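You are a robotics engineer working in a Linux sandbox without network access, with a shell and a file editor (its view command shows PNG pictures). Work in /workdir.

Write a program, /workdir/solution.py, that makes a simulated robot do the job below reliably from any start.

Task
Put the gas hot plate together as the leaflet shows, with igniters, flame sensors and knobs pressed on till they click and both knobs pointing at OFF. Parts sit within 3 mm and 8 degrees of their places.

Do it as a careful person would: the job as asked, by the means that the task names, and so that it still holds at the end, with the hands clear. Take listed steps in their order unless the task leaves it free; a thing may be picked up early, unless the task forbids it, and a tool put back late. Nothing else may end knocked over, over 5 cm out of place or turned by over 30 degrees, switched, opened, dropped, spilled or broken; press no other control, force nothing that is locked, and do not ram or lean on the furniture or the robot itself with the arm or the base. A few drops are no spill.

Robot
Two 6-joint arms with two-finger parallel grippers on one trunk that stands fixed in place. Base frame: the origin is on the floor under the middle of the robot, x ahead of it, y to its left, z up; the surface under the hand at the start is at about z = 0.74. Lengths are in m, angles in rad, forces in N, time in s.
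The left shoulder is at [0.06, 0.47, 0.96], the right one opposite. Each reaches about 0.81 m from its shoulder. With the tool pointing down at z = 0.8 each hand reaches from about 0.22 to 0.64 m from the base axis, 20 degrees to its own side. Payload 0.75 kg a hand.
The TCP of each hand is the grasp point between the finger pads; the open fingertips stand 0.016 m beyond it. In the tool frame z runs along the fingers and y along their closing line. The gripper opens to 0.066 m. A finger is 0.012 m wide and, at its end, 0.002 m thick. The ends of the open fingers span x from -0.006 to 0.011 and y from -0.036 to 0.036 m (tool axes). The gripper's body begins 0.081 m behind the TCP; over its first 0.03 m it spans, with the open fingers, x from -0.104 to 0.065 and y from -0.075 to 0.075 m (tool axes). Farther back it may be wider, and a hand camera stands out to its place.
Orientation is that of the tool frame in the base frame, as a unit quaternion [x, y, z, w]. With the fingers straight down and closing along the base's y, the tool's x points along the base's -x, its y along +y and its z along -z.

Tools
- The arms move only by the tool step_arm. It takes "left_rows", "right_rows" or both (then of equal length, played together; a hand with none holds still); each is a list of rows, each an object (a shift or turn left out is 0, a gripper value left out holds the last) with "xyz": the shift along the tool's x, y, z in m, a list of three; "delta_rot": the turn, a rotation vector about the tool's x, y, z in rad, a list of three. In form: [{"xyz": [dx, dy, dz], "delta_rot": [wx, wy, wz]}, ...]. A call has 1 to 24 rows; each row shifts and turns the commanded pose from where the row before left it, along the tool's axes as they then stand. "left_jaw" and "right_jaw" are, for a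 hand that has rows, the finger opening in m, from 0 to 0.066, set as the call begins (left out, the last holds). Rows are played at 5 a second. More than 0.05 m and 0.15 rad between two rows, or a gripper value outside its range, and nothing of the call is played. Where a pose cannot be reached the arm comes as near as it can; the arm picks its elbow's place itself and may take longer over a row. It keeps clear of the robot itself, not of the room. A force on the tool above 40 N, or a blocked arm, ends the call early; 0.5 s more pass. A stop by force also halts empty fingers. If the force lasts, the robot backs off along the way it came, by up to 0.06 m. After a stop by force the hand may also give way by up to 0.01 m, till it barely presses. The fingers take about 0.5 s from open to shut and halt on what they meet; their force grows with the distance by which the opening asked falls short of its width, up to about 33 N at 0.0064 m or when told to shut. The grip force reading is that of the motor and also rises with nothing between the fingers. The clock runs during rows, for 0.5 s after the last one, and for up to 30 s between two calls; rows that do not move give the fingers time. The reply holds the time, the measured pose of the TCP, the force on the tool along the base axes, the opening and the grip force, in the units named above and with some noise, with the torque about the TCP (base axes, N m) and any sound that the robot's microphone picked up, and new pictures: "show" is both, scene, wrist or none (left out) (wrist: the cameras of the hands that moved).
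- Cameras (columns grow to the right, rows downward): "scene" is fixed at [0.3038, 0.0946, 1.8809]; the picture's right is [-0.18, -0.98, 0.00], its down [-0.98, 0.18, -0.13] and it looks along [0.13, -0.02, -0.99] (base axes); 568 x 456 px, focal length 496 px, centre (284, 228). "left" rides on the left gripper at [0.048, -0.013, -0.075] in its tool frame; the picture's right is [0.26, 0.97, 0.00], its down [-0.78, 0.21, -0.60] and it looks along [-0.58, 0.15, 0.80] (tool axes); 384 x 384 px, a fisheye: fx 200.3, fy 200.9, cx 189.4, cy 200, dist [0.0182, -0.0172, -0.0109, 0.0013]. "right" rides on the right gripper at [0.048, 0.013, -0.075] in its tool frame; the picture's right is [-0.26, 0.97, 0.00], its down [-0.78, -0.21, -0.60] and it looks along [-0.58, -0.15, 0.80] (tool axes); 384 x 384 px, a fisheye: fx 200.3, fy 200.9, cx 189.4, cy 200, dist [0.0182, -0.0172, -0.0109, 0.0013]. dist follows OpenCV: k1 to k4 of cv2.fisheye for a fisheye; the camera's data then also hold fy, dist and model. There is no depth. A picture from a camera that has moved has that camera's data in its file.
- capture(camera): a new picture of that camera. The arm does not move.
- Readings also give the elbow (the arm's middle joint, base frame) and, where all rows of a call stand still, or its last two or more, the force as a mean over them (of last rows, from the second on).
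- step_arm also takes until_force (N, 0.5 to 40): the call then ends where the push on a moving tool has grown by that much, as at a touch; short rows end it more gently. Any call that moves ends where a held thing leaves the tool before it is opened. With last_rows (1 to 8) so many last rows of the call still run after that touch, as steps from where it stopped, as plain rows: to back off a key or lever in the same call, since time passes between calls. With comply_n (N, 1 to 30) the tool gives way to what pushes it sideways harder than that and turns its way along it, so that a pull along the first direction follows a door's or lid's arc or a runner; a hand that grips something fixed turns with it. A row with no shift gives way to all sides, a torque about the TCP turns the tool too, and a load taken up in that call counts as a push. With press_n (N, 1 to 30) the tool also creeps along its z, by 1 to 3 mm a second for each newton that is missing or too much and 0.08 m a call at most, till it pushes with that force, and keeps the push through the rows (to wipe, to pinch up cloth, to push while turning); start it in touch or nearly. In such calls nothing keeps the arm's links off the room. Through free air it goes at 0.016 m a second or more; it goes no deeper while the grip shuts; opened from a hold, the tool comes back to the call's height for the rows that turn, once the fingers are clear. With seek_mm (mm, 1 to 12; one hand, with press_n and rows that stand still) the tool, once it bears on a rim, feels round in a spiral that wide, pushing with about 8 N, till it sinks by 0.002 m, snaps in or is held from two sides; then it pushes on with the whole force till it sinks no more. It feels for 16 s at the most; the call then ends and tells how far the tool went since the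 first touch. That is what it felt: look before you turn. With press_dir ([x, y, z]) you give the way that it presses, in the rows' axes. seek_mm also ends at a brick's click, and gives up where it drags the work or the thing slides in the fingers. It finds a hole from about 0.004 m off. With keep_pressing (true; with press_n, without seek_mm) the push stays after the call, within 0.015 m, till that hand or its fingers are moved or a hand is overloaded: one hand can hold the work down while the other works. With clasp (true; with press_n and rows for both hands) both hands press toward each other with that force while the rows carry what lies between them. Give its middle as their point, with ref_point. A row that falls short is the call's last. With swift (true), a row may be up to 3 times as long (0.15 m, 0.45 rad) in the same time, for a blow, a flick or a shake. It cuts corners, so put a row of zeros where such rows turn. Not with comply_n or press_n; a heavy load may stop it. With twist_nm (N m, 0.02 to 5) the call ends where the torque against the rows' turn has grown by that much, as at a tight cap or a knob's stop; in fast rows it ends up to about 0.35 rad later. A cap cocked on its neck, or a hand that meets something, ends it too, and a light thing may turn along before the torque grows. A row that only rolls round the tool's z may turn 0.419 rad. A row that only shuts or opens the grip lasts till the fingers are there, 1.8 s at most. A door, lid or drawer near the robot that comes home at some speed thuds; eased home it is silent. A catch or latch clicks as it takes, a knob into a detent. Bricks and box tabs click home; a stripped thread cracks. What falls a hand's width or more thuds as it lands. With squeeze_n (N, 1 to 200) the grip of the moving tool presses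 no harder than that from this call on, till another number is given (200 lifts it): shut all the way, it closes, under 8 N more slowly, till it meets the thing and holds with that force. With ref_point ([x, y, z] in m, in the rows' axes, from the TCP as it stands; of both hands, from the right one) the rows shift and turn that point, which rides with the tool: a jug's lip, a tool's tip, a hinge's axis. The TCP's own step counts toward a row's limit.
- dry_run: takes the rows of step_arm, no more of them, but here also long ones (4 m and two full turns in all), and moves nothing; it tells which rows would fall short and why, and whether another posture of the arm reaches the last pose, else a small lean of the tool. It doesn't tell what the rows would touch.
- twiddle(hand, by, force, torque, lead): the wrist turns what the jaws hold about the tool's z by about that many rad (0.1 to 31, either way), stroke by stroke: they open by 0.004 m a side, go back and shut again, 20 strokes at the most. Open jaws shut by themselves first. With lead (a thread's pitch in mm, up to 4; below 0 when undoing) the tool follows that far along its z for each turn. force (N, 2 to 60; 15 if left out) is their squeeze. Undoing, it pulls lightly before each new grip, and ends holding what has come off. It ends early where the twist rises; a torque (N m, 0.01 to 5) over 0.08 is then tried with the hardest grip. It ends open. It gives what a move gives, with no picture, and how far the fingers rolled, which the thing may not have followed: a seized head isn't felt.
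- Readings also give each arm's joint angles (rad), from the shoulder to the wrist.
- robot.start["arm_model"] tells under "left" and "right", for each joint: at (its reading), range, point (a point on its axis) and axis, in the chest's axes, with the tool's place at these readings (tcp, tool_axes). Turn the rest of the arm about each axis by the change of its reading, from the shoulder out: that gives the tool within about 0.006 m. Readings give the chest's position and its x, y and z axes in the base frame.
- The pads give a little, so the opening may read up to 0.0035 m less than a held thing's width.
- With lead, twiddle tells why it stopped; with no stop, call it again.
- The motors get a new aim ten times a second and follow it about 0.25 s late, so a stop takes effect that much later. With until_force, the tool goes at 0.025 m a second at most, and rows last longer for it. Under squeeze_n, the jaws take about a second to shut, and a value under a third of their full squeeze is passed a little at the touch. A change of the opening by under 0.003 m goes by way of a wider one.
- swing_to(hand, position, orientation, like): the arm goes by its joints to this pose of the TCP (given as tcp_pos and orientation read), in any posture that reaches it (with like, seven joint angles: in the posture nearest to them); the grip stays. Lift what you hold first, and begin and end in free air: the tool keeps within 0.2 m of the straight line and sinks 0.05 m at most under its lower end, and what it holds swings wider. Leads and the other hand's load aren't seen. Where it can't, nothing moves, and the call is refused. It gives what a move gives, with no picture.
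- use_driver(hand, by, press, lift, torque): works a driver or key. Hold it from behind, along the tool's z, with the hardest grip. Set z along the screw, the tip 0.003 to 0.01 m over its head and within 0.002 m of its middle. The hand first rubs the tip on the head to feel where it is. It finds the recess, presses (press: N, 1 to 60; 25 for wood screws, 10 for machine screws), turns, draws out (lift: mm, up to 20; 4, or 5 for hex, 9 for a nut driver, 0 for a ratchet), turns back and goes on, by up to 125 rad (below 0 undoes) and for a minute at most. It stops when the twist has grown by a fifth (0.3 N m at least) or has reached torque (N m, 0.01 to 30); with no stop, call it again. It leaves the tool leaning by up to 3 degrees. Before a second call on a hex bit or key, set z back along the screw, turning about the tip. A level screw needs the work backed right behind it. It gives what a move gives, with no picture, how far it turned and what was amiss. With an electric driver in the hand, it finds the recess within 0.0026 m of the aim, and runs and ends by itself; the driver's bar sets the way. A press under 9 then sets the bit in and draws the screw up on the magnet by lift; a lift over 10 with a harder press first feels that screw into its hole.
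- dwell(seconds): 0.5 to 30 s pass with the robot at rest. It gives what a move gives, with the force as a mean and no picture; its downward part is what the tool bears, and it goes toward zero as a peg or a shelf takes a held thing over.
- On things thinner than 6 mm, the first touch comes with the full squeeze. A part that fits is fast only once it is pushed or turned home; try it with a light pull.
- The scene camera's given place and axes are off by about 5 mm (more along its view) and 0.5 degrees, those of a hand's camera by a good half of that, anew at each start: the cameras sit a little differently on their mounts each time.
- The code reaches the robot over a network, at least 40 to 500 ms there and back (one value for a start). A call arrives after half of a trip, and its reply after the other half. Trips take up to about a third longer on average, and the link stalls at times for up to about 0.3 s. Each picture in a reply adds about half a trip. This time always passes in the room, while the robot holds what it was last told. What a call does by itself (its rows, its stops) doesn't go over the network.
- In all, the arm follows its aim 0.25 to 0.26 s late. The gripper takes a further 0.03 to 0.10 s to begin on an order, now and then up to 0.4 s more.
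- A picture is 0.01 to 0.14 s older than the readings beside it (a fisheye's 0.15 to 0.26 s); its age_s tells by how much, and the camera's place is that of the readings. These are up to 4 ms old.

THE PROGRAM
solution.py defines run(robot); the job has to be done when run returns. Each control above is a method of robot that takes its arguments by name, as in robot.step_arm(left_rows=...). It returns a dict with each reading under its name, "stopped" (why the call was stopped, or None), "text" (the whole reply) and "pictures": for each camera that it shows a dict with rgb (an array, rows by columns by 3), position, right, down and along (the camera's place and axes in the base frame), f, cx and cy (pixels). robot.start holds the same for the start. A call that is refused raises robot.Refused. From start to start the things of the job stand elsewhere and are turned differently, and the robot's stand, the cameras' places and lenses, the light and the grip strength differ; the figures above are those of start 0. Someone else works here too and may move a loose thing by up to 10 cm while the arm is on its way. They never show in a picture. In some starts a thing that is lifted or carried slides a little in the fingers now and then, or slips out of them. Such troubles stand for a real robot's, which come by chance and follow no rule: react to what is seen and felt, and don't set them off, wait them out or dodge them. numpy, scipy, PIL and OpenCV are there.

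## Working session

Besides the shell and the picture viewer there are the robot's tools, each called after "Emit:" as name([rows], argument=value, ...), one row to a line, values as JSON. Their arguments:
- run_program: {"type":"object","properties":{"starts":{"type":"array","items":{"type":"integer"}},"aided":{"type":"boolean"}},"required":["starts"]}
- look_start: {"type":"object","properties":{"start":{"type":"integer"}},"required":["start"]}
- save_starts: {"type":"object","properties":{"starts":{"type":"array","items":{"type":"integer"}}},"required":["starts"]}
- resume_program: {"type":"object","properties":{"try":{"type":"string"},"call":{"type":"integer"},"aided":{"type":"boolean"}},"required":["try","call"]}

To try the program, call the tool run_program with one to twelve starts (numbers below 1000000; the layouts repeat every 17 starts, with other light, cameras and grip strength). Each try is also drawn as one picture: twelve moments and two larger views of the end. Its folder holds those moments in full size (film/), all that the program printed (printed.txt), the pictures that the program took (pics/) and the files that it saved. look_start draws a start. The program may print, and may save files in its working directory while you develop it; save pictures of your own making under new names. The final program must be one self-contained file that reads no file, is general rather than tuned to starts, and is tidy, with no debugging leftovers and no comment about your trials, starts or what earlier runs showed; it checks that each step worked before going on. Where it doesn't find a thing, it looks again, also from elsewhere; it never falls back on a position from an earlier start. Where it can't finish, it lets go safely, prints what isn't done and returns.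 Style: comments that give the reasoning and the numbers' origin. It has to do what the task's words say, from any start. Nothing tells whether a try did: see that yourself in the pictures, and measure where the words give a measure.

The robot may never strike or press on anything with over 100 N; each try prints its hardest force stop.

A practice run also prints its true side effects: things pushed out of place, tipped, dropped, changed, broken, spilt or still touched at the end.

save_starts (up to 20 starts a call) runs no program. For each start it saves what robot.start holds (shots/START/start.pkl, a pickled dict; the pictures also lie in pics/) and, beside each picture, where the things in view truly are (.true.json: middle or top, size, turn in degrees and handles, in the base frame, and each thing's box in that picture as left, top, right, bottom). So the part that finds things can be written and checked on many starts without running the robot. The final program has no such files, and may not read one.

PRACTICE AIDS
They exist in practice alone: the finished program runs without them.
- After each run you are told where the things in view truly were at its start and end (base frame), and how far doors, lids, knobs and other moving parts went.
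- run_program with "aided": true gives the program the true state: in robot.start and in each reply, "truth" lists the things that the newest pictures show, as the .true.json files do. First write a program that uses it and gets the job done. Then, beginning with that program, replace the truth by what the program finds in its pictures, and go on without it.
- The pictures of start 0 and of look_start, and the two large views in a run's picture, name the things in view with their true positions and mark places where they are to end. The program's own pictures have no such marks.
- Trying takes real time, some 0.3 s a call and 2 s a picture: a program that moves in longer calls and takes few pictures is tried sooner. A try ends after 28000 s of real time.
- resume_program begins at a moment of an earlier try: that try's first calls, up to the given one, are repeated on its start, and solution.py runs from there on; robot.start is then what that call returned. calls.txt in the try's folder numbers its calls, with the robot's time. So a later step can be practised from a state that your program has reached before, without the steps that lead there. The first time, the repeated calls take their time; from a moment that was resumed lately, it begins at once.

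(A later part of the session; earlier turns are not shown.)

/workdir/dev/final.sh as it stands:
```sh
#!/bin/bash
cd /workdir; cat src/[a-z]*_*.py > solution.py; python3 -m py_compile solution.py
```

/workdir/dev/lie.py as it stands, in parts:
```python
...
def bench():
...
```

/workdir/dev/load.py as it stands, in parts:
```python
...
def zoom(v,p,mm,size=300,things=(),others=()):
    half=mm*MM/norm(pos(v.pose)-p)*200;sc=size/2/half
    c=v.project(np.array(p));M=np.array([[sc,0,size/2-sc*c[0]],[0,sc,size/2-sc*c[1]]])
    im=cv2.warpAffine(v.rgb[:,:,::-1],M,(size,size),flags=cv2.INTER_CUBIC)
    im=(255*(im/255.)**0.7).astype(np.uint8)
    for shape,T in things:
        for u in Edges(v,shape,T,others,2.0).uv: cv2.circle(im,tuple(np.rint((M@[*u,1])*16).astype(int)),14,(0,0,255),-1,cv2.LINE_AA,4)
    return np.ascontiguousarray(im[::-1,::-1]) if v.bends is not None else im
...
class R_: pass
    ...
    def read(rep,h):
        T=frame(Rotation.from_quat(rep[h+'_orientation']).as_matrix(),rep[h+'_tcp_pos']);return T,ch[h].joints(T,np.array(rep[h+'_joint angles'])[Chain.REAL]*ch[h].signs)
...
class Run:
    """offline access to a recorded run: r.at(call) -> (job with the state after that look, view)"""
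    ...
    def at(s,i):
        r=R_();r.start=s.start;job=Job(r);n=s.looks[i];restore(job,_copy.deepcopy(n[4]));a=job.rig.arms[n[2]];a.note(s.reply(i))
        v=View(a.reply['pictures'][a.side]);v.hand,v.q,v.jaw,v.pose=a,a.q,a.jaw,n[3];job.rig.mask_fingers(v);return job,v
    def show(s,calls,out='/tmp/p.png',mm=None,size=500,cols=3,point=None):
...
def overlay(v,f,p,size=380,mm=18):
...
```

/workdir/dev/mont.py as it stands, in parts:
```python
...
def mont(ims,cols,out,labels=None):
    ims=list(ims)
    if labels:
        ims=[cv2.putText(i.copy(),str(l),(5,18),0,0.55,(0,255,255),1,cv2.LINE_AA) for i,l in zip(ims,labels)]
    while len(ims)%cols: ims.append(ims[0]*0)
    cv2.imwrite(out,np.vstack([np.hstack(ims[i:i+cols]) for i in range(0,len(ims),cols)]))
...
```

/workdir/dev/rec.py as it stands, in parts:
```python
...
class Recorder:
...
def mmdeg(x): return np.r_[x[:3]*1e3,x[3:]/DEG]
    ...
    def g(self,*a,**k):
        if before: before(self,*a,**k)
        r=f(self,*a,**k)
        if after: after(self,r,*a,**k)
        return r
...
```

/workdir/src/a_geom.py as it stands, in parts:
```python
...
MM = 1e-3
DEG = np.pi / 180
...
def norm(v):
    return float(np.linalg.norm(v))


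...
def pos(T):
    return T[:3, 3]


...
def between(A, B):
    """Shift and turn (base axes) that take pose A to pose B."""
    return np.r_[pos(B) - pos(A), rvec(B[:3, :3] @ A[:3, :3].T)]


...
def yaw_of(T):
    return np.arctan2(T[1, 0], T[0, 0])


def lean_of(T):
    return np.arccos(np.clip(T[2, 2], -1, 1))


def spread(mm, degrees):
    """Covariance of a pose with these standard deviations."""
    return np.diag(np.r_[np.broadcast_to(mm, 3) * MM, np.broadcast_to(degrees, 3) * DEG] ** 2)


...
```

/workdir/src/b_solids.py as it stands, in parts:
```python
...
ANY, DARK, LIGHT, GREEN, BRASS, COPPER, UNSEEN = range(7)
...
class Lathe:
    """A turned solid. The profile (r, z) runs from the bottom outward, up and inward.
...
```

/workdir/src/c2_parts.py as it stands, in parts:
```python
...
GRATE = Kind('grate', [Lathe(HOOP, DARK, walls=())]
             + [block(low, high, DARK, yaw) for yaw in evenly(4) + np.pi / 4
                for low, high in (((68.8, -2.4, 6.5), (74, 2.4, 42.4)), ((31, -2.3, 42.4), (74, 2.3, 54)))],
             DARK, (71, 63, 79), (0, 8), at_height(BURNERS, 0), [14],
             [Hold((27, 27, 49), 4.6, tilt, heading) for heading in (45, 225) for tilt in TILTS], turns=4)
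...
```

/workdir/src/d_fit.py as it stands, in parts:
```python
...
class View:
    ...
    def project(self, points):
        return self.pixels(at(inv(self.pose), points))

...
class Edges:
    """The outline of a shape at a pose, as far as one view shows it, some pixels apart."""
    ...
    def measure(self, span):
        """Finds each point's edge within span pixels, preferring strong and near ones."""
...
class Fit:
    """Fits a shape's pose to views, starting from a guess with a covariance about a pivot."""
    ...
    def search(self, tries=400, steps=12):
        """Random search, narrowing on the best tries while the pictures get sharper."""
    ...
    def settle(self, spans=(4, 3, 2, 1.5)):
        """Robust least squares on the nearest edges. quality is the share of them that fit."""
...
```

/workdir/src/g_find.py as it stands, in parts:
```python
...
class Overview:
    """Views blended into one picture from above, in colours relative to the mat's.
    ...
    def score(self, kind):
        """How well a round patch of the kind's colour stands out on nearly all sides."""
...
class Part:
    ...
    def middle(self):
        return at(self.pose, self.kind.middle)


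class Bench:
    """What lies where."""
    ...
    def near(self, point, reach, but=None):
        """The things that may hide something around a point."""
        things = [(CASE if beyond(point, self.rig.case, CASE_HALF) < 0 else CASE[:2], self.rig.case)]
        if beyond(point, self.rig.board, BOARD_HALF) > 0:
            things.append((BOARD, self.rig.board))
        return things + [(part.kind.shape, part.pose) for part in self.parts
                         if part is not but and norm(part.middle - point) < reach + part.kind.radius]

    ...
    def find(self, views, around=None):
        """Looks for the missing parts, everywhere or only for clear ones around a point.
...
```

```bash
cd /workdir && cat dev/rec.py dev/m0.py dev/m2.py dev/load.py dev/sub.py; ls runs | tail -20
```

```text
import pickle,time,sys,traceback,io,os
np.set_printoptions(precision=1, suppress=True, linewidth=220)
class Recorder:
    def __init__(s,robot): s.r=robot;s.start=robot.start;s.Refused=robot.Refused;s.log=[];s.notes=[];s.out=open('trace.txt','w');s.job=None
    def __getattr__(s,name):
        def call(**kw):
            reply=getattr(s.r,name)(**kw);d=dict(reply)
            d['pictures']={k:{**p,'rgb':None} for k,p in reply.get('pictures',{}).items()}
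            s.log.append((name,kw,d,''))
            e=extra(reply)
            if e: s.say('  !',*[x[:110] for x in e])
            return reply
        return call
    def say(s,*a): print(len(s.log),*a,file=s.out,flush=True)
    def save(s): pickle.dump(({**s.start,'pictures':{}},s.log,s.notes),open('log.pkl','wb'))
def extra(r): return [l for l in r['text'].split('\n') if not l.startswith(('clock','left_','right_','chest','left joints','right joints','taken','stops so far'))]
KINDS={k.name:k for k in LEAFLET_ORDER}
def mmdeg(x): return np.r_[x[:3]*1e3,x[3:]/DEG]
def tilt_of(hold): return np.arctan2(hold.pose[:2,2]@unit(hold.pose[:2,1]@[[0,-1],[1,0]]),-hold.pose[2,2])/DEG
def state(job):
    rig=job.rig;P=job.bench.parts
    def grip(g): return g and dict(part=P.index(g.part) if g.part in P else None,hold=g.part.kind.holds.index(g.move.hold),spot=g.move.spot,guess=g.guess,pose=g.pose,cov=g.cov)
    return dict(surveys=job.surveys,state=rig.state.copy(),cov=rig.cov.copy(),arm=job.arm and job.arm.side,parts=[(p.kind.name,p.pose,p.seat) for p in P],
        arms={h:dict(aim=a.aim,way=a.way,learned=a.learned.copy(),nominal_mount=a.nominal_mount,adrift=a.adrift,seen_at=a.seen_at,grip=grip(a.grip)) for h,a in rig.arms.items()})
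def restore(job,s):
    rig=job.rig;job.surveys=s.get('surveys',1);rig.state[:]=s['state'];rig.cov[:]=s['cov'];job.arm=s['arm'] and rig.arms[s['arm']];job.bench.parts[:]=[]
    for name,pose,seat in s['parts']:
        p=Part(KINDS[name],pose);p.seat=None if seat is None else min(p.kind.seats,key=lambda t:norm(t-seat));p.clicked=p.kind.click and seat is not None;job.bench.parts.append(p)
    for h,a in rig.arms.items():
        d=dict(s['arms'][h]);g=d.pop('grip');a.__dict__.update(d);a.grip=None
        if g and g['part'] is not None:
            p=job.bench.parts[g['part']];a.grip=Grip(p,Move(0,a,p.kind.holds[g['hold']],None,g['spot']),g['guess']);a.grip.pose=g['pose'];a.grip.cov=g['cov']
def wrap_method(cls,name,after=None,before=None):
    f=getattr(cls,name)
    def g(self,*a,**k):
        if before: before(self,*a,**k)
        r=f(self,*a,**k)
        if after: after(self,r,*a,**k)
        return r
    setattr(cls,name,g)
def instrument(rec):
    say=rec.say;Q=[]
    wrap_method(Rig,'observe',lambda s,r,*a,**k:Q.append('-' if r is None else '%.2f'%r.quality))
    def looked(job,v):
        a=job.arm;g=a.grip;i=[i for i,l in enumerate(rec.log) if l[2]['text']==a.reply['text']][-1]+1
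        rec.notes.append(('look',i,a.side,v.pose,state(job)));t=''
        if g:
            s=min(g.part.kind.seats,key=lambda s:norm(pos(job.rig.case@s)-pos(g.part.pose)));S=job.rig.case@s if g.move.spot is None else g.move.spot
            d=between(g.move.hold.pose@shift(PAD),inv(g.pose)@shift(PAD))
            t=f"grip {mmdeg(between(EYE,shift(-PAD)@g.pose@g.move.hold.pose@shift(PAD)))} n{len(g.views)} q{g.fit(g.views[-1:],g.pose,spread(.01,.01)).settle((1.5,)).quality:.2f} w{a.jaw*1e3:.1f}"
            if norm(pos(S)-pos(a.pose@g.pose))<.07: t+=f" miss {mmdeg(between(EYE,inv(S)@turned_like(g.part.kind,a.pose@g.pose,S)))}"
        say(f'  look@{i}',*Q[-2:],t);Q.clear()
    wrap_method(Job,'look',looked)
    def spotted(b,f,kind,views,point,but=None):
        if but: say('  spot',kind.name,'q%.2f m%.0f'%(f.quality,f.merit),'lean %.0f'%(lean_of(f.pose)/DEG),mmdeg(between(but.pose,turned_like(kind,f.pose,but.pose))))
    wrap_method(Bench,'spot',spotted)
    wrap_method(Bench,'find',lambda b,r,*a,**k:say('found',' '.join(f"{p.kind.name[-6:]}{np.rint(at(inv(b.rig.board),p.middle)*1e3).astype(int)}{lean_of(p.pose)/DEG:.0f}" for p in b.parts if p.seat is None)))
    wrap_method(Planner,'route',lambda s,m,*a:say('route',s.part.kind.name,m.arm and m.arm.side,m.hold and 'tilt %.0f'%tilt_of(m.hold),'%.1f'%m.cost,'' if m.spot is None else at(inv(s.rig.board),pos(m.spot))*1e3,'' if m.arm is None else 'q '+str(m.arm.joints_for(m.tool))))
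    n=[0]
    def eased(a,r,goal,*_,**k): say('  ease',len(rec.log)-n[0],r,between(goal,a.pose)[:3]*1e3)
    wrap_method(Arm,'ease',eased,lambda *a,**k:n.__setitem__(0,len(rec.log)))
    wrap_method(Arm,'travel',lambda a,r,goal,*_,**k:say('  travel',a.side,r,between(goal,a.pose)[:3]*1e3))
    def missed(a): g=a.grip;return g and min((pos(a.pose@g.pose)-pos(rec.job.rig.case@s) for s in g.part.kind.seats),key=norm)*1e3
    wrap_method(Job,'__init__',lambda j,*a:setattr(rec,'job',j))
    wrap_method(Arm,'land',lambda a,r,goal,*_,**k:say('  land',r,between(goal,a.pose)[:3]*1e3))
    wrap_method(Arm,'seek',lambda a,r,f:say('  seek',f,missed(a)))
    for m in ('survey','circle','overlook','inspect'): wrap_method(Job,m,None,lambda j,*a,m=m:say(m.upper(),*a))
    F=[]
    wrap_method(Fit,'settle',lambda f,r,*a,**k:(F.append(f),len(F)>5 and F.pop(0)))
    def inspected(job,f,part,*a,**k):
        f=(int(f[0]),int(f[1]),' '.join('%.2f'%x.quality for x in F[-(part.kind is KNOB)-2+part.clicked:]))
        S=job.rig.case@min(part.kind.seats,key=lambda s:norm(pos(job.rig.case@s)-pos(part.pose)))
        say('  judge',part.kind.name,*f,mmdeg(between(EYE,inv(S)@turned_like(part.kind,part.pose,S))))
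    wrap_method(Job,'judge',inspected)
    def mounting(job,kind,seat):
        if job.bench.seated(seat): return
        say('=== mount',kind.name,'%.0f'%(seat[1,3]*1e3),'cpu %.0f'%time.process_time(),'clock',job.arm.reply['clock'] if job.arm else '');rec.notes.append(('mount',len(rec.log),state(job)));rec.save()
    wrap_method(Job,'mount',None,mounting)
    init=Mishap.__init__
    def noted(s,*a): say('  MISHAP',*a);init(s,*a)
    Mishap.__init__=noted
def run(robot):
    rec=Recorder(robot);instrument(rec)
    try: main(rec)
    except Exception: traceback.print_exc(file=sys.stdout)
    rec.say('end cpu %.0f'%time.process_time());rec.save()
def main(robot): Job(robot).work()
def main(robot):
    """drops each part once, with some chance, at a random row of its way to the seat"""
    rng=np.random.default_rng(int(abs(robot.start['left_wrist_force'][0]*1e3)+abs(robot.start['left_tcp_pos'][0]*1e4)+abs(robot.start['right_wrist_force'][2]*1e5)));job=Job(robot);armed=[False];seen=set();play=Arm.play;travel=Arm.travel
    def trav(a,*x,**k):
        g=a.grip
        if g and g.move.spot is None:
            key=(g.part.kind.name,len([p for p in job.bench.parts if p.seat is not None]))
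            if key not in seen: seen.add(key);armed[0]=rng.random()<CHANCE
        return travel(a,*x,**k)
    def ply(a,rows,jaw=None,picture=False,**o):
        if armed[0] and a.grip and picture and len(rows)>6:
            armed[0]=False;k=int(rng.integers(2,len(rows)-3));play(a,rows[:k]);where=at(inv(job.rig.case),pos(a.pose@a.grip.pose))
            play(a,rows[k:k+2],a.jaw+0.008);play(a,[STILL]*2,0);a.aim,a.adrift=a.read,True
            robot.say('  DROP',a.grip.part.kind.name,k,len(rows),where*1e3);print('DROP',a.grip.part.kind.name,np.rint(where*1e3));return False
        return play(a,rows,jaw,picture,**o)
    Arm.play,Arm.travel=ply,trav
    job.work()
CHANCE=0.3
import glob
for f in sorted(glob.glob('/workdir/src/[a-z]*_*.py')): exec(open(f).read())
exec(open('/workdir/dev/tools.py').read())
def oldviews(run):
    start,log,notes=pickle.load(open(f'/workdir/runs/{run}/log.pkl','rb'));V={}
    class R: pass
    r=R();r.start=start;rig=Rig(r)
    order=[i for i,l in enumerate(log) if l[0]=='step_arm' and l[2]['pictures']]
    for n in notes:
        if n[0]=='view':
            _,i,side,pose,tool,case,board=n
            if run.startswith('012'): i=order.pop(0)
            rep=log[i][2]
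            if side not in rep['pictures']: continue
            A=rig.arms[side];A.note(rep);v=rig.view(A);A.nominal_mount=inv(tool)@pose;v.lens=v.clear.copy();rig.mask_fingers(v);v.pose=pose;v.tool=tool;v.case=case;v.board=board;v.side=side;V[i+1]=v
    return V
def zoom(v,p,mm,size=300,things=(),others=()):
    half=mm*MM/norm(pos(v.pose)-p)*200;sc=size/2/half
    c=v.project(np.array(p));M=np.array([[sc,0,size/2-sc*c[0]],[0,sc,size/2-sc*c[1]]])
    im=cv2.warpAffine(v.rgb[:,:,::-1],M,(size,size),flags=cv2.INTER_CUBIC)
    im=(255*(im/255.)**0.7).astype(np.uint8)
    for shape,T in things:
        for u in Edges(v,shape,T,others,2.0).uv: cv2.circle(im,tuple(np.rint((M@[*u,1])*16).astype(int)),14,(0,0,255),-1,cv2.LINE_AA,4)
    return np.ascontiguousarray(im[::-1,::-1]) if v.bends is not None else im
def survey_views(run):
    start,log,notes=pickle.load(open(f'/workdir/runs/{run}/log.pkl','rb'));V=oldviews(run)
    class R: pass
    r=R();r.start=start;rig=Rig(r);s=[n for n in notes if n[0]=='snap'][-1][2];rig.state[np.r_[0:52,58:64]]=s['state']
    vs=[v for k,v in sorted(V.items()) if v.tool[2,3]>0.9]
    for v in vs: v.pose=rig.board@inv(v.board)@v.pose
    sc=View([l for l in log if l[0]=='capture'][0][2]['pictures']['scene']);sc.pose=rig.camera(sc)
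    return rig,vs+[sc],start['truth']
import json
SHORT={'chrome drip ring':'drip ring','large burner head':'large head','small burner head':'small head','large burner cap':'large cap','small burner cap':'small cap','iron grate':'grate','copper flame sensor':'flame sensor','white igniter':'igniter','burner knob':'knob'}
def layout(n):
    """true parts in the board's frame: (name, centre, tilt, yaw)"""
    n%=17;L=[t for f in glob.glob(f'/workdir/shots/{n}/pics/*.true.json') for t in json.load(open(f))['things']]
    for r in glob.glob(f'/workdir/runs/012_start{n}'):
        for l in pickle.load(open(r+'/log.pkl','rb'))[1]: L+=l[2].get('truth',[])
    T={(t['name'],round(t['centre'][0],2),round(t['centre'][1],2)):t for t in L}
    b=[t for t in T.values() if 'board' in t['name']][0]['centre']
    return [(SHORT[t['name']],np.array(t['centre'])-[b[0],b[1],BOARD_Z],t['tilt'],t['yaw']) for k,t in sorted(T.items()) if t['name'] in SHORT],np.array(b)
SURV=(0,1,3,6,7,8,10,13,16)
class R_: pass
def loadrun(run):
    d=glob.glob(f'/workdir/runs/{run}*')[0];start,log,notes=pickle.load(open(d+'/log.pkl','rb'));return d,start,log,notes
def motions(run):
    """per call: side, commanded joints per row, joints before, joints after, kw"""
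    d,start,log,notes=loadrun(run);out=[];aim={};q={}
    ch={h:Chain(start,h) for h in ('left','right')}
    def read(rep,h):
        T=frame(Rotation.from_quat(rep[h+'_orientation']).as_matrix(),rep[h+'_tcp_pos']);return T,ch[h].joints(T,np.array(rep[h+'_joint angles'])[Chain.REAL]*ch[h].signs)
    for i,(name,kw,rep,_) in enumerate(log):
        if name=='swing_to': h=kw['hand'];aim[h]=frame(Rotation.from_quat(kw['orientation']).as_matrix(),kw['position']);q[h]=read(rep,h)[1]
        if name=='step_arm':
            h='left' if 'left_rows' in kw else 'right';C=[ch[h].joints(aim[h],q[h])]
            for r in kw[h+'_rows']:
                aim[h]=aim[h]@frame(rot(r.get('delta_rot',[0,0,0])),r['xyz']);C.append(ch[h].joints(aim[h],C[-1]))
            T,qq=read(rep,h);out.append((i+1,h,np.array(C),q[h],qq,rep,ch[h]));q[h]=qq
            if rep['stopped']: aim[h]=T
    return out
from PIL import Image
import copy as _copy
class Run:
    """offline access to a recorded run: r.at(call) -> (job with the state after that look, view)"""
    def __init__(s,run):
        s.d,s.start,s.log,s.notes=loadrun(run);fs=sorted(glob.glob(s.d+'/pics/*.png'),key=lambda f:int(os.path.basename(f).split('_')[0]))
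        def pic(f): return {**json.load(open(f[:-3]+'json')),'rgb':np.array(Image.open(f).convert('RGB'))}
        s.pic=pic;first=[f for f in fs if '/000_' in f];need=[(i+1,c) for i,l in enumerate(s.log) for c in l[2]['pictures']]
        s.start['pictures']={f.split('_')[-1][:-4]:pic(f) for f in first};rest=fs[len(fs)-len(need):]
        s.files=dict(zip(need,rest));s.looks={n[1]:n for n in s.notes if n[0]=='look'}
        for c in ('left','right'):
            if c not in s.start['pictures']: s.start['pictures'][c]=pic([f for f in glob.glob('/workdir/start0/pics/000_%s.png'%c)][0])
    def reply(s,i):
        r=dict(s.log[i-1][2]);r['pictures']={c:{**p,'rgb':s.pic(s.files[i,c])['rgb']} for c,p in r['pictures'].items()};return r
    def at(s,i):
        r=R_();r.start=s.start;job=Job(r);n=s.looks[i];restore(job,_copy.deepcopy(n[4]));a=job.rig.arms[n[2]];a.note(s.reply(i))
        v=View(a.reply['pictures'][a.side]);v.hand,v.q,v.jaw,v.pose=a,a.q,a.jaw,n[3];job.rig.mask_fingers(v);return job,v
    def show(s,calls,out='/tmp/p.png',mm=None,size=500,cols=3,point=None):
        ims=[]
        for i in calls:
            job,v=s.at(i);a=v.hand;v.clear=v.lens;F=(fingers(v.jaw),a.pose)
            things=[(p.kind.shape,p.pose) for p in job.bench.parts];p=at(a.pose,PAD) if point is None else point
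            if mm: im=zoom(v,p,mm,size,things+[(CASE,job.rig.case),(F[0][:2],F[1])],things+[F,(CASE[:2],job.rig.case)])
            else: im=np.ascontiguousarray(draw(v,things+[(CASE,job.rig.case),(F[0][:2],F[1])],size/384,others=things+[F,(CASE[:2],job.rig.case)])[::-1,::-1])
            ims.append(im)
        mont(ims,min(cols,len(ims)),out,calls)
_r=open('/workdir/dev/rec.py').read();exec(_r[_r.index('KINDS='):_r.index('def wrap_method')])
def new_survey(run):
    """bench without parts, the views of the first survey, layout number"""
    r=Run(run);calls=sorted(r.looks)[:12];job,_=r.at(calls[-1]);job.bench.parts[:]=[];views=[]
    i=[i+1 for i,l in enumerate(r.log) if l[0]=='capture'][0];sc=View(r.reply(i)['pictures']['scene']);sc.pose=job.rig.camera(sc)
    for c in calls:
        j,v=r.at(c);v.pose=job.rig.board@inv(j.rig.board)@v.pose;views.append(v)
    return job,[sc]+views,int(run.split('start')[1])%17
def overlay(v,f,p,size=380,mm=18):
    half=mm*MM/norm(pos(v.pose)-p)*200;sc=size/2/half
    c=v.project(np.array(p));M=np.array([[sc,0,size/2-sc*c[0]],[0,sc,size/2-sc*c[1]]])
    im=cv2.warpAffine(v.rgb[:,:,::-1],M,(size,size),flags=cv2.INTER_CUBIC)
    e=Edges(v,f.shape,f.pose,f.others,2.5)
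    if e.count:
        e.measure(1.5)
        for u,w,fo in zip(e.uv,e.weight,e.found):
            w=w*(norm(u-fo)<1.2)
            cv2.circle(im,tuple(np.rint((M@[*u,1])*16).astype(int)),40,(0,int(255*w),int(255*(1-w))),-1,cv2.LINE_AA,4)
    return np.ascontiguousarray(im[::-1,::-1])
def sub(f,*pairs):
    f='/workdir/src/'+f if '/' not in f else f
    s=open(f).read()
    for a,b in pairs:
        assert a in s,(f,a)
        s=s.replace(a,b)
    open(f,'w').write(s)
def cut(f,a,b,new):
    """replace from a up to (not including) b; b=None: to the end"""
    f='/workdir/src/'+f if '/' not in f else f
    s=open(f).read();i=s.index(a);j=len(s) if b is None else s.index(b,i)
    open(f,'w').write(s[:i]+new+s[j:])
021_start4
021_start6
021_start7
021_start8
022_start34
022_start37
022_start39
022_start41
022_start42
022_start44
022_start45
022_start46
023_start53
023_start63
024_start51
024_start55
024_start56
024_start57
024_start60
024_start64
```

```bash
cd /workdir && dev/final.sh; grep -nE "mount|MISHAP|route|spot|found|DROP|CIRCLE|SURVEY" runs/024_start57/trace.txt | sed -n '/mount grate/,$p' | cut -c1-220 | head -50; cat runs/024_start57/printed.txt | tail -30; ls runs/024_start57
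```

```text
229:250 === mount grate 95 cpu 86 clock 587.7
230:250 route grate left tilt 10 0.1  q [-0.3  0.7  1.3  0.1  0.9 -0.9]
234:252   spot grate q0.17 m-125 lean 0 [ 0.8 16.1 -0.5  0.1  0.3 39.2]
235:252   MISHAP it is not where it was
236:253 CIRCLE [0.6 0.4 0.8] 3
243:256 found grate[  81 -287   26]1 knob[-178 -422    6]27 knob[-112  397   12]0
244:256 route grate None None inf  
245:256   MISHAP no hold reaches it
246:257 CIRCLE [ 0.6 -0.2  0.8] 3
253:260 found knob[-178 -422    6]27 knob[-112  397   12]0 grate[  80 -288   25]0
254:260 route grate None None inf  
255:260   MISHAP no hold reaches it
256:261 CIRCLE [ 0.6 -0.2  0.8] 3
263:264 found knob[-178 -422    6]27 knob[-112  397   12]0 grate[  81 -289   25]0
264:264 route grate None None inf  
265:264   MISHAP no hold reaches it
266:265 CIRCLE [ 0.6 -0.2  0.8] 3
273:268 found knob[-178 -422    6]27 knob[-112  397   12]0 grate[  81 -289   25]0
274:268 route grate None None inf  
275:268   MISHAP no hold reaches it
276:269 CIRCLE [ 0.6 -0.2  0.8] 3
283:272 found knob[-178 -422    6]27 knob[-112  397   12]0 grate[  80 -288   25]0
284:272 route grate None None inf  
285:272   MISHAP no hold reaches it
286:273 CIRCLE [ 0.6 -0.2  0.8] 3
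293:276 found knob[-178 -422    6]27 knob[-112  397   12]0 grate[  81 -288   25]0
294:276 route grate None None inf  
295:276   MISHAP no hold reaches it
296:277 CIRCLE [ 0.6 -0.2  0.8] 3
303:280 found knob[-178 -422    6]27 knob[-112  397   12]0 grate[  81 -289   25]0
304:280 route grate None None inf  
305:280   MISHAP no hold reaches it
306:281 CIRCLE [ 0.6 -0.2  0.8] 3
313:284 found knob[-178 -422    6]27 knob[-112  397   12]0 grate[  81 -288   25]0
314:284 route grate None None inf  
315:284   MISHAP no hold reaches it
316:285 CIRCLE [ 0.6 -0.2  0.8] 3
323:288 found knob[-178 -422    6]27 knob[-112  397   12]0 grate[  81 -288   26]0
324:288 route grate None None inf  
325:288   MISHAP no hold reaches it
326:289 CIRCLE [ 0.6 -0.2  0.8] 3
333:292 found knob[-178 -422    6]27 knob[-112  397   12]0 grate[  80 -288   26]0
334:292 route grate None None inf  
335:292   MISHAP no hold reaches it
336:293 CIRCLE [ 0.6 -0.2  0.8] 3
343:296 found knob[-178 -422    6]27 knob[-112  397   12]0 grate[  81 -288   25]0
344:296 route grate None None inf  
345:296   MISHAP no hold reaches it
346:297 CIRCLE [ 0.6 -0.2  0.8] 3
353:300 found knob[-178 -422    6]27 knob[-112  397   12]0 grate[  81 -288   25]0
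DROP small cap [-88.  57.  54.]
small cap: the way was cut short
grate: it is not where it was
grate: no hold reaches it
grate: no hold reaches it
grate: no hold reaches it
grate: no hold reaches it
grate: no hold reaches it
grate: no hold reaches it
grate: no hold reaches it
grate: no hold reaches it
grate: no hold reaches it
grate: no hold reaches it
grate: no hold reaches it
Not on: grate, grate, knob, knob
calls.txt
film
film.png
log.pkl
pics
printed.txt
solution.py
trace.txt
```

```bash
cd /workdir && export OMP_NUM_THREADS=1 OPENBLAS_NUM_THREADS=1; cat > /tmp/t.py <<'E'
exec(open('/workdir/dev/load.py').read())
r=Run('024_start57')
print(sorted(r.looks)[-45:])
r.show([252,254,255,256],cols=2,size=560)
job,v=r.at(256)
print(pos(job.rig.board),pos(job.rig.case),yaw_of(job.rig.case)/DEG)
E
python3 /tmp/t.py; sed -n 229,244p runs/024_start57/trace.txt | cut -c1-200
```

```text
[229, 230, 233, 238, 242, 243, 246, 250, 252, 254, 255, 256, 258, 259, 260, 262, 263, 264, 266, 267, 268, 270, 271, 272, 274, 275, 276, 278, 279, 280, 282, 283, 284, 286, 287, 288, 290, 291, 292, 294, 295, 296, 298, 299, 300]
[0.5  0.06 0.75] [0.55 0.06 0.81] -0.1232933225514123
250 === mount grate 95 cpu 86 clock 587.7
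250 route grate left tilt 10 0.1  q [-0.3  0.7  1.3  0.1  0.9 -0.9]
251   travel right True [ 0.6 -0.  -1.6]
252   travel left True [-2.   1.  -2.8]
252   look@252 - 0.82 
252   spot grate q0.17 m-125 lean 0 [ 0.8 16.1 -0.5  0.1  0.3 39.2]
252   MISHAP it is not where it was
253 CIRCLE [0.6 0.4 0.8] 3
254   travel left True [-1.1  1.1 -0.2]
254   look@254 - 0.90 
255   travel left True [ 0.9  2.7 -1.1]
255   look@255 0.63 0.89 
256   travel left True [ 0.4 -1.3 -0.9]
256   look@256 - 0.92 
256 found grate[  81 -287   26]1 knob[-178 -422    6]27 knob[-112  397   12]0
256 route grate None None inf  
```

View /tmp/p.png

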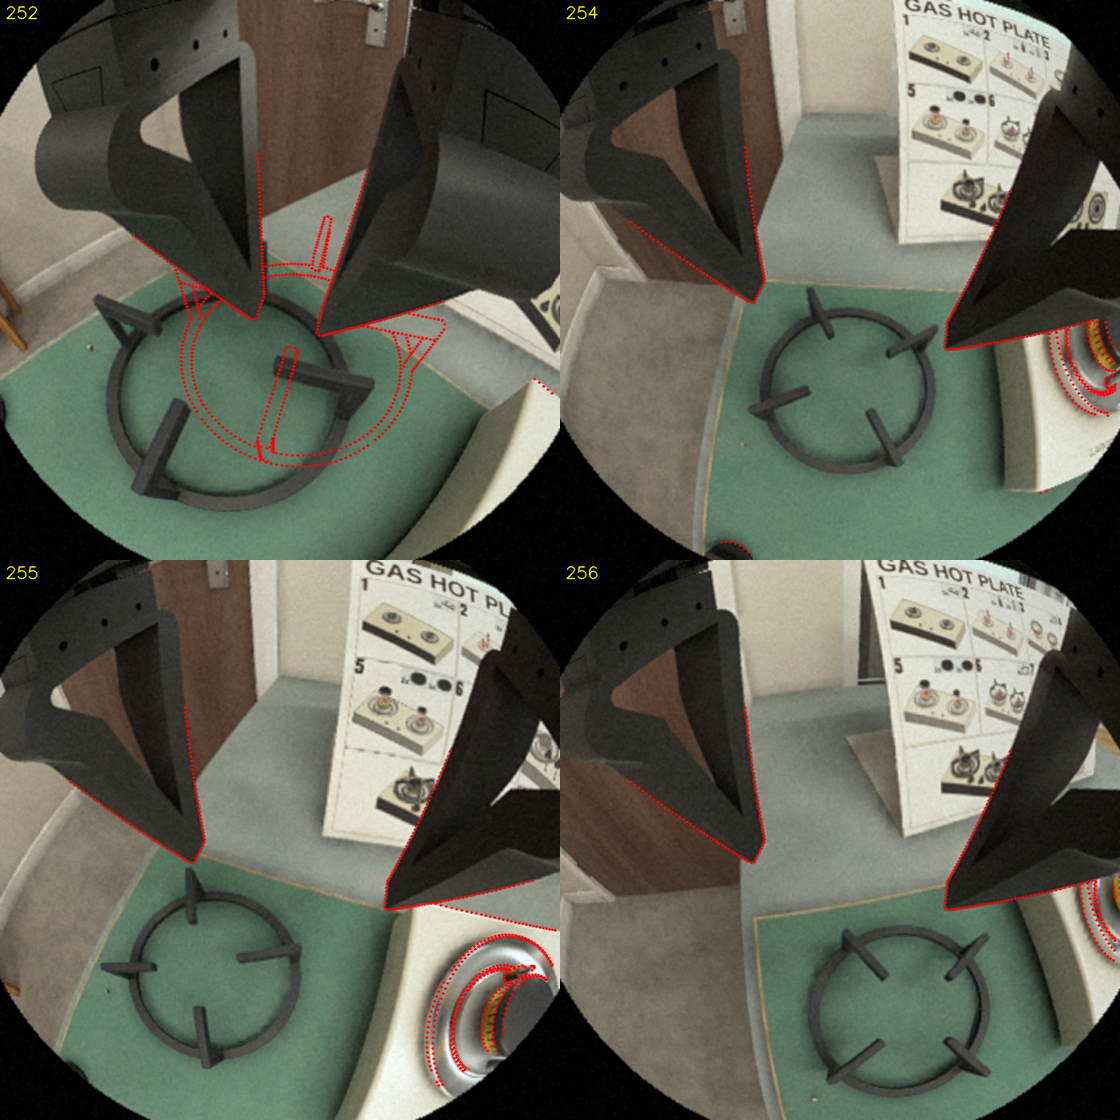

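```bash
cd /workdir && export OMP_NUM_THREADS=1 OPENBLAS_NUM_THREADS=1; cat > /tmp/t.py <<'E'
exec(open('/workdir/dev/load.py').read())
r=Run('024_start57')
job,_=r.at(256);views=[r.at(c)[1] for c in (254,255,256)]
j0,_=r.at(252);g=[p for p in j0.bench.parts if p.kind is GRATE and p.middle[1]>0][0]
print(g.middle)
b=job.bench;b.dismissed=[g]
sp=Bench.spot
def spot(s,kind,views,point,but=None):
    f=sp(s,kind,views,point,but);print(kind.name,point.round(3),'q%.2f sup %.0f'%(f.quality,f.support),pos(f.pose).round(3),'lean %.0f'%(lean_of(f.pose)/DEG));return f
Bench.spot=spot
ovs=[Overview(b,views,h*MM) for h in (-4,8,20)]
sc=np.max([o.score(GRATE) for o in ovs],0);print(sc.max(),ovs[1].points.reshape(-1,3)[sc.argmax()])
b.find(views,g.middle)
print([(p.kind.name,p.middle.round(3)) for p in b.parts if p.seat is None])
im=np.clip(ovs[0].image*80+128,0,255).astype(np.uint8)[::-1,::-1,::-1]
s=cv2.cvtColor((sc/sc.max()*255).astype(np.uint8)[::-1,::-1].copy(),cv2.COLOR_GRAY2BGR)
cv2.imwrite('/tmp/p.png',cv2.resize(np.vstack([im,s]),None,fx=2,fy=2))
E
python3 /tmp/t.py
```

```text
[0.61 0.36 0.78]
0.51205355 [0.56 0.38 0.76]
grate [0.56 0.38 0.76] q0.55 sup 788 [0.56 0.38 0.75] lean 0
[('grate', array([ 0.58, -0.23,  0.78])), ('knob', array([ 0.32, -0.36,  0.76])), ('knob', array([0.39, 0.46, 0.76]))]
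```

View /tmp/p.png

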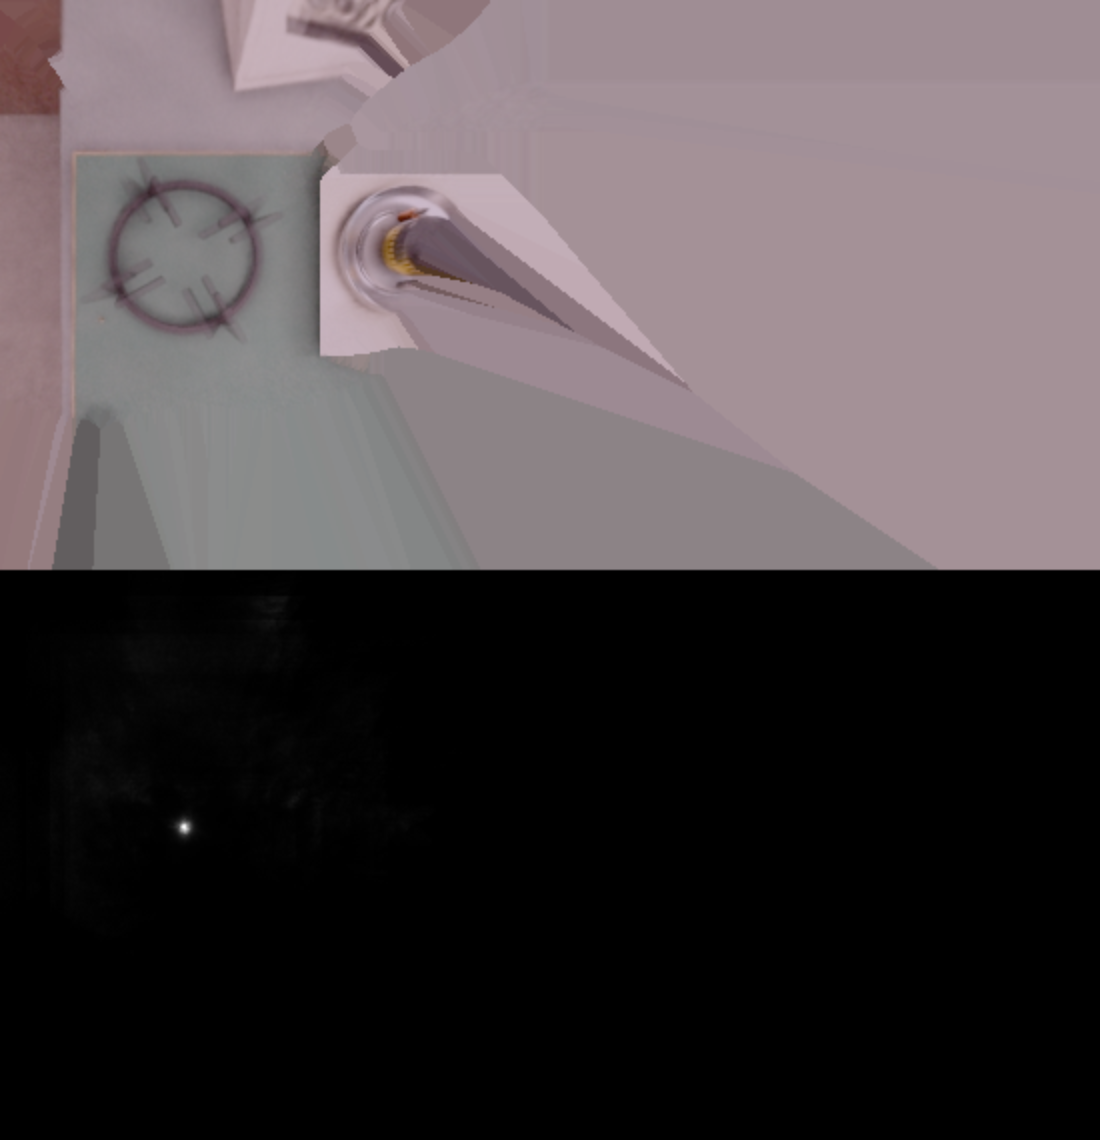

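```bash
cd /workdir && export OMP_NUM_THREADS=1 OPENBLAS_NUM_THREADS=1; cat > /tmp/t.py <<'E'
exec(open('/workdir/dev/load.py').read())
r=Run('024_start57')
job,_=r.at(256);views=[r.at(c)[1] for c in (254,255,256)]
b=job.bench
f=b.spot(GRATE,views,np.array([0.56,0.376,0.76]));print(f.quality,yaw_of(f.pose)/DEG)
for v in views:
    g=Fit([v],f.shape,f.pose,spread((3,3,1),(1,1,3)),f.others).search().settle();print(g.quality,mmdeg(between(f.pose,g.pose)))
mont([overlay(v,f,pos(f.pose),450,100) for v in views],3,'/tmp/p.png',[1,2,3])
E
python3 /tmp/t.py; grep -h "spot grate" runs/02[1-4]*/trace.txt | awk '{print $4}' | sort | uniq -c | tr '\n' ' '
```

```text
0.5482406 -15.89616762954636
0.55589646 [-0.02 -0.03 -0.02  0.21 -0.06  0.06]
0.5452559 [-0.09  0.05 -0.14 -0.14 -0.06 -0.16]
0.539139 [ 0.06  0.08  0.32  0.13 -0.08  0.02]
      1 q0.17       1 q0.52       1 q0.53       2 q0.54       1 q0.55       1 q0.56       4 q0.57       4 q0.58       4 q0.60       2 q0.61       1 q0.62       1 q0.63       2 q0.64       1 q0.65       3 q0.66       3 q0.67       2 q0.68       1 q0.69       2 q0.70       4 q0.71 
```

View /tmp/p.png

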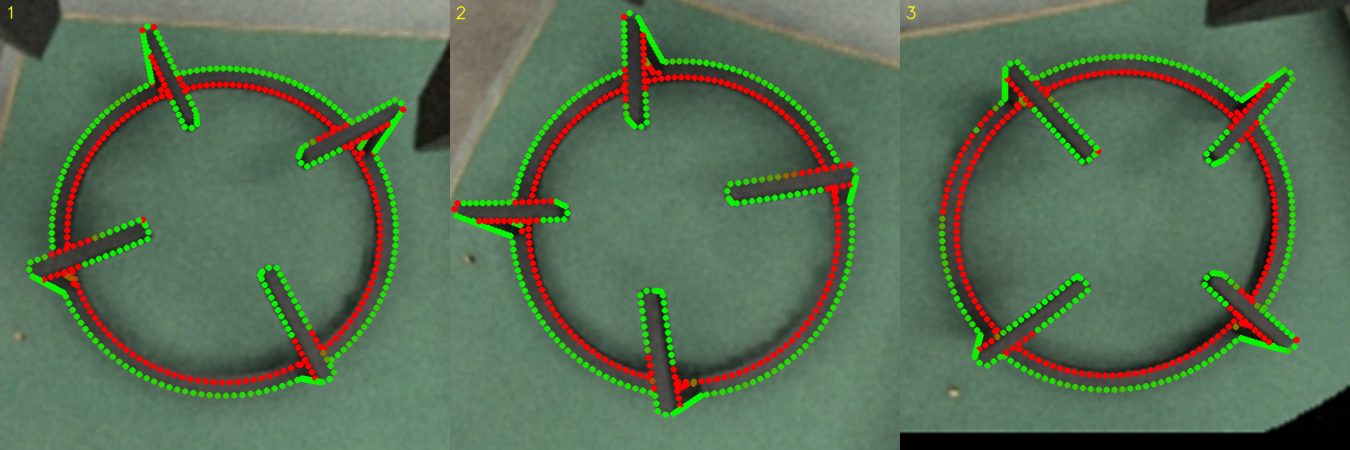

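```bash
cd /workdir && export OMP_NUM_THREADS=1 OPENBLAS_NUM_THREADS=1; cat > /tmp/t.py <<'E'
exec(open('/workdir/dev/load.py').read())
r=Run('024_start57')
job,_=r.at(256);views=[r.at(c)[1] for c in (252,254,256)]
b=job.bench
f=b.spot(GRATE,views,np.array([0.56,0.376,0.76]))
ims=[]
for v,ps in ((views[0],[(-71,0,3),(0,71,3),(0,-71,3)]),(views[2],[(-71,0,3),(0,71,3),(71,0,3)])):
  for p in ps: ims.append(zoom(v,at(f.pose,np.array(p)*MM),22,400,[(GRATE.shape,f.pose)]))
mont(ims,3,'/tmp/p.png',range(6))
E
python3 /tmp/t.py
```

```text
(no output)
```

View /tmp/p.png

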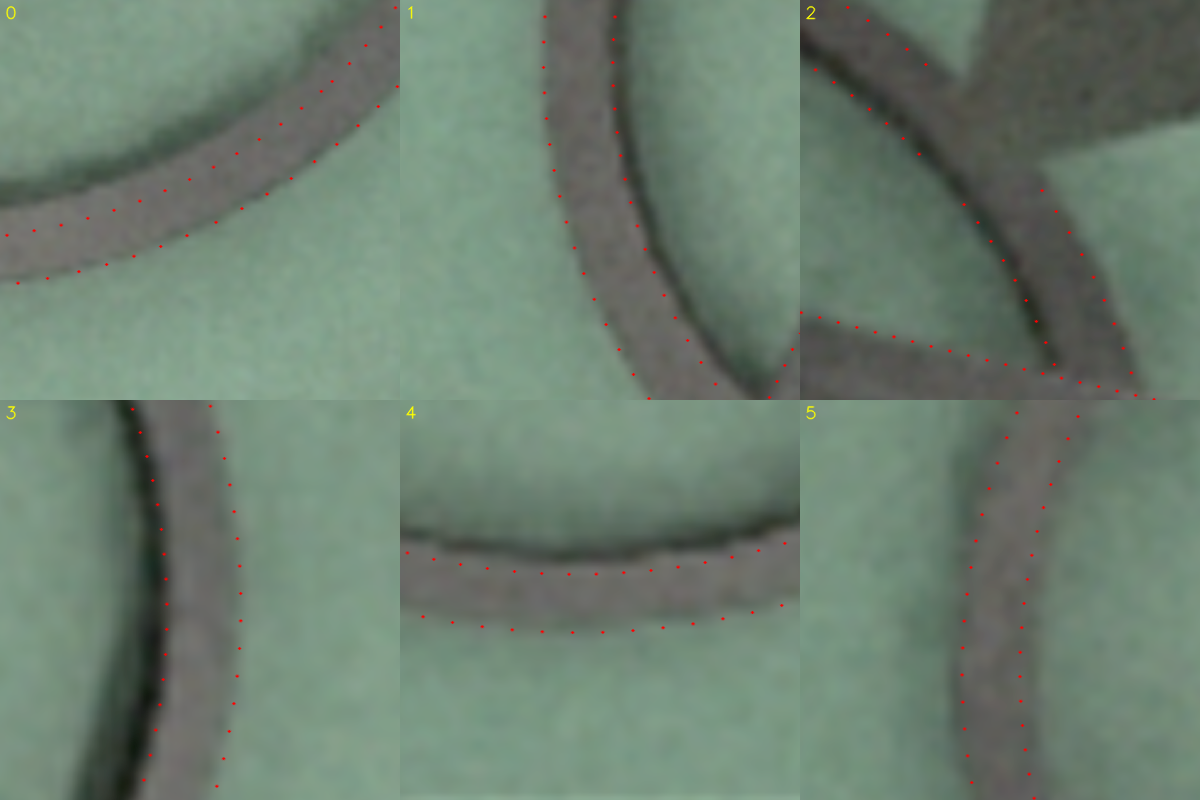

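```bash
cd /workdir && export OMP_NUM_THREADS=1 OPENBLAS_NUM_THREADS=1; nproc; cat > /tmp/t.py <<'E'
exec(open('/workdir/dev/load.py').read())
import re
cases=[]
for d in sorted(glob.glob('/workdir/runs/02[2-4]*')):
    name=os.path.basename(d)
    if not os.path.exists(d+'/trace.txt'): continue
    r=Run(name);T=open(d+'/trace.txt').read().split('\n')
    for l in T:
        m=re.match(r'(\d+) +spot grate q0.[5-9]',l)
        if m:
            c=int(m[1]);job,v=r.at(c);p=min([p for p in job.bench.parts if p.kind is GRATE],key=lambda p:norm(p.middle-pos(v.pose)));cases.append(('loose',v,p.pose,job.bench.near(p.middle,0.1,p)))
        m=re.match(r'(\d+) +judge grate 1',l)
        if m and int(m[1]) in r.looks:
            c=int(m[1]);job,v=r.at(c);p=min([p for p in job.bench.parts if p.kind is GRATE],key=lambda p:norm(p.middle-pos(v.pose)));cases.append(('seat',v,p.pose,job.bench.near(p.middle,0.1,p)))
print(len(cases))
def shape(ri,h,mode,ro=74):
    H=[(ri,0),(ro,0),(ro,h),(ri,h),(ri,0),(ro,0)]
    L=Lathe(H,DARK,walls=()) if mode=='dark' else Lathe(H,ANY,walls=()) if mode=='any' else Lathe(H,DARK,walls=(),rims=(1,2))
    return [L]+GRATE.shape[1:]
for ri,h,mode in [(68.7,6.5,'dark'),(68,6.5,'dark'),(67,6.5,'dark'),(66,6.5,'dark'),(68.7,6.5,'any'),(68,6.5,'any'),(67.5,6.5,'any'),(67,6.5,'any'),(67.5,8,'any'),(68,8,'any'),(68,6.5,'out')]:
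    S=shape(ri,h,mode);Q={'loose':[],'seat':[]}
    for k,v,pose,oth in cases:
        Q[k].append(Fit([v],S,pose,spread((2,2,1),(.5,.5,3)),oth).settle().quality)
    print(ri,h,mode,*[(k,np.percentile(q,(0,50,100)).round(2).tolist()) for k,q in Q.items()])
E
python3 /tmp/t.py
```

```text
1
60
68.7 6.5 dark ('loose', [0.52, 0.62, 0.71]) ('seat', [0.55, 0.66, 0.73])
68 6.5 dark ('loose', [0.53, 0.63, 0.73]) ('seat', [0.56, 0.67, 0.74])
67 6.5 dark ('loose', [0.54, 0.67, 0.84]) ('seat', [0.56, 0.69, 0.8])
66 6.5 dark ('loose', [0.54, 0.7, 0.86]) ('seat', [0.59, 0.72, 0.81])
68.7 6.5 any ('loose', [0.56, 0.65, 0.72]) ('seat', [0.58, 0.67, 0.74])
68 6.5 any ('loose', [0.55, 0.65, 0.74]) ('seat', [0.58, 0.68, 0.74])
67.5 6.5 any ('loose', [0.58, 0.67, 0.76]) ('seat', [0.59, 0.68, 0.76])
67 6.5 any ('loose', [0.61, 0.71, 0.84]) ('seat', [0.59, 0.7, 0.8])
67.5 8 any ('loose', [0.6, 0.68, 0.77]) ('seat', [0.59, 0.7, 0.81])
68 8 any ('loose', [0.56, 0.66, 0.75]) ('seat', [0.59, 0.69, 0.76])
68 6.5 out ('loose', [0.58, 0.72, 0.84]) ('seat', [0.65, 0.77, 0.85])
```

```bash
cd /workdir && export OMP_NUM_THREADS=1 OPENBLAS_NUM_THREADS=1; sed -i '/^for ri,h,mode/,$d' /tmp/t.py; cat >> /tmp/t.py <<'E'
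# radial residuals of each hoop circle
def resid(S):
    out={}
    for k,v,pose,oth in cases:
        f=Fit([v],S,pose,spread((2,2,1),(.5,.5,3)),oth).settle()
        e=Edges(v,S,f.pose,oth,2.5);e.measure(4);r=np.hypot(*e.points[:,:2].T)/MM;z=e.points[:,2]/MM
        uv=v.project(at(f.pose,e.points*[1+1/70,1+1/70,1]))-e.uv
        d=((e.found-e.uv)*e.out).sum(1)/(uv*e.out).sum(1)
        for rr,zz,dd,w in zip(r,z,d,e.weight):
            if zz<9 and w>.5 and abs(dd)<4 and abs(rr-round(rr*2)/2)<1e-3: out.setdefault((k,round(rr,1),round(zz,1)),[]).append(rr+dd)
    for k in sorted(out):
        if len(out[k])>100: print(k,len(out[k]),np.percentile(out[k],(10,25,50,75,90)).round(1).tolist())
resid(shape(66.5,6.5,'dark'));print();resid(shape(66.5,6.5,'any'))
for ri,h,mode in [(66.5,6.5,'any'),(66,6.5,'any'),(65.5,6.5,'any'),(66,6,'any'),(66,7,'any'),(65,6.5,'dark')]:
    S=shape(ri,h,mode);Q={'loose':[],'seat':[]}
    for k,v,pose,oth in cases:
        Q[k].append(Fit([v],S,pose,spread((2,2,1),(.5,.5,3)),oth).settle().quality)
    print(ri,h,mode,*[(k,np.percentile(q,(0,50,100)).round(2).tolist()) for k,q in Q.items()])
E
python3 /tmp/t.py
```

```text
60
('loose', np.float64(66.5), np.float64(0.0)) 1572 [65.9, 66.3, 66.8, 67.2, 67.5]
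('loose', np.float64(66.5), np.float64(6.5)) 654 [65.3, 65.6, 65.9, 66.0, 66.2]
('loose', np.float64(74.0), np.float64(0.0)) 837 [74.0, 74.1, 74.3, 74.4, 74.6]
('loose', np.float64(74.0), np.float64(6.5)) 1360 [73.7, 74.0, 74.2, 74.4, 74.6]
('seat', np.float64(66.5), np.float64(0.0)) 598 [63.5, 64.5, 65.5, 66.1, 66.7]
('seat', np.float64(66.5), np.float64(6.5)) 1285 [63.2, 63.8, 64.9, 66.0, 66.2]
('seat', np.float64(74.0), np.float64(0.0)) 1486 [73.9, 74.0, 74.1, 74.1, 74.2]
('seat', np.float64(74.0), np.float64(6.5)) 2471 [73.8, 74.0, 74.2, 74.3, 74.7]

('loose', np.float64(66.5), np.float64(0.0)) 1653 [66.0, 66.3, 66.8, 67.2, 67.5]
('loose', np.float64(66.5), np.float64(6.5)) 703 [65.5, 65.7, 65.9, 66.1, 66.3]
('loose', np.float64(74.0), np.float64(0.0)) 842 [74.0, 74.2, 74.3, 74.4, 74.6]
('loose', np.float64(74.0), np.float64(6.5)) 1377 [73.7, 74.0, 74.2, 74.4, 74.6]
('seat', np.float64(66.5), np.float64(0.0)) 606 [63.6, 64.5, 65.5, 66.2, 66.8]
('seat', np.float64(66.5), np.float64(6.5)) 1311 [63.2, 63.8, 65.0, 66.0, 66.2]
('seat', np.float64(74.0), np.float64(0.0)) 1489 [73.9, 74.0, 74.0, 74.1, 74.2]
('seat', np.float64(74.0), np.float64(6.5)) 2529 [73.6, 74.0, 74.1, 74.3, 74.7]
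66.5 6.5 any ('loose', [0.62, 0.72, 0.86]) ('seat', [0.6, 0.72, 0.8])
66 6.5 any ('loose', [0.61, 0.72, 0.86]) ('seat', [0.62, 0.73, 0.82])
65.5 6.5 any ('loose', [0.58, 0.71, 0.8]) ('seat', [0.62, 0.74, 0.82])
66 6 any ('loose', [0.6, 0.71, 0.84]) ('seat', [0.6, 0.71, 0.8])
66 7 any ('loose', [0.6, 0.73, 0.85]) ('seat', [0.62, 0.73, 0.82])
65 6.5 dark ('loose', [0.48, 0.62, 0.74]) ('seat', [0.62, 0.73, 0.8])
```

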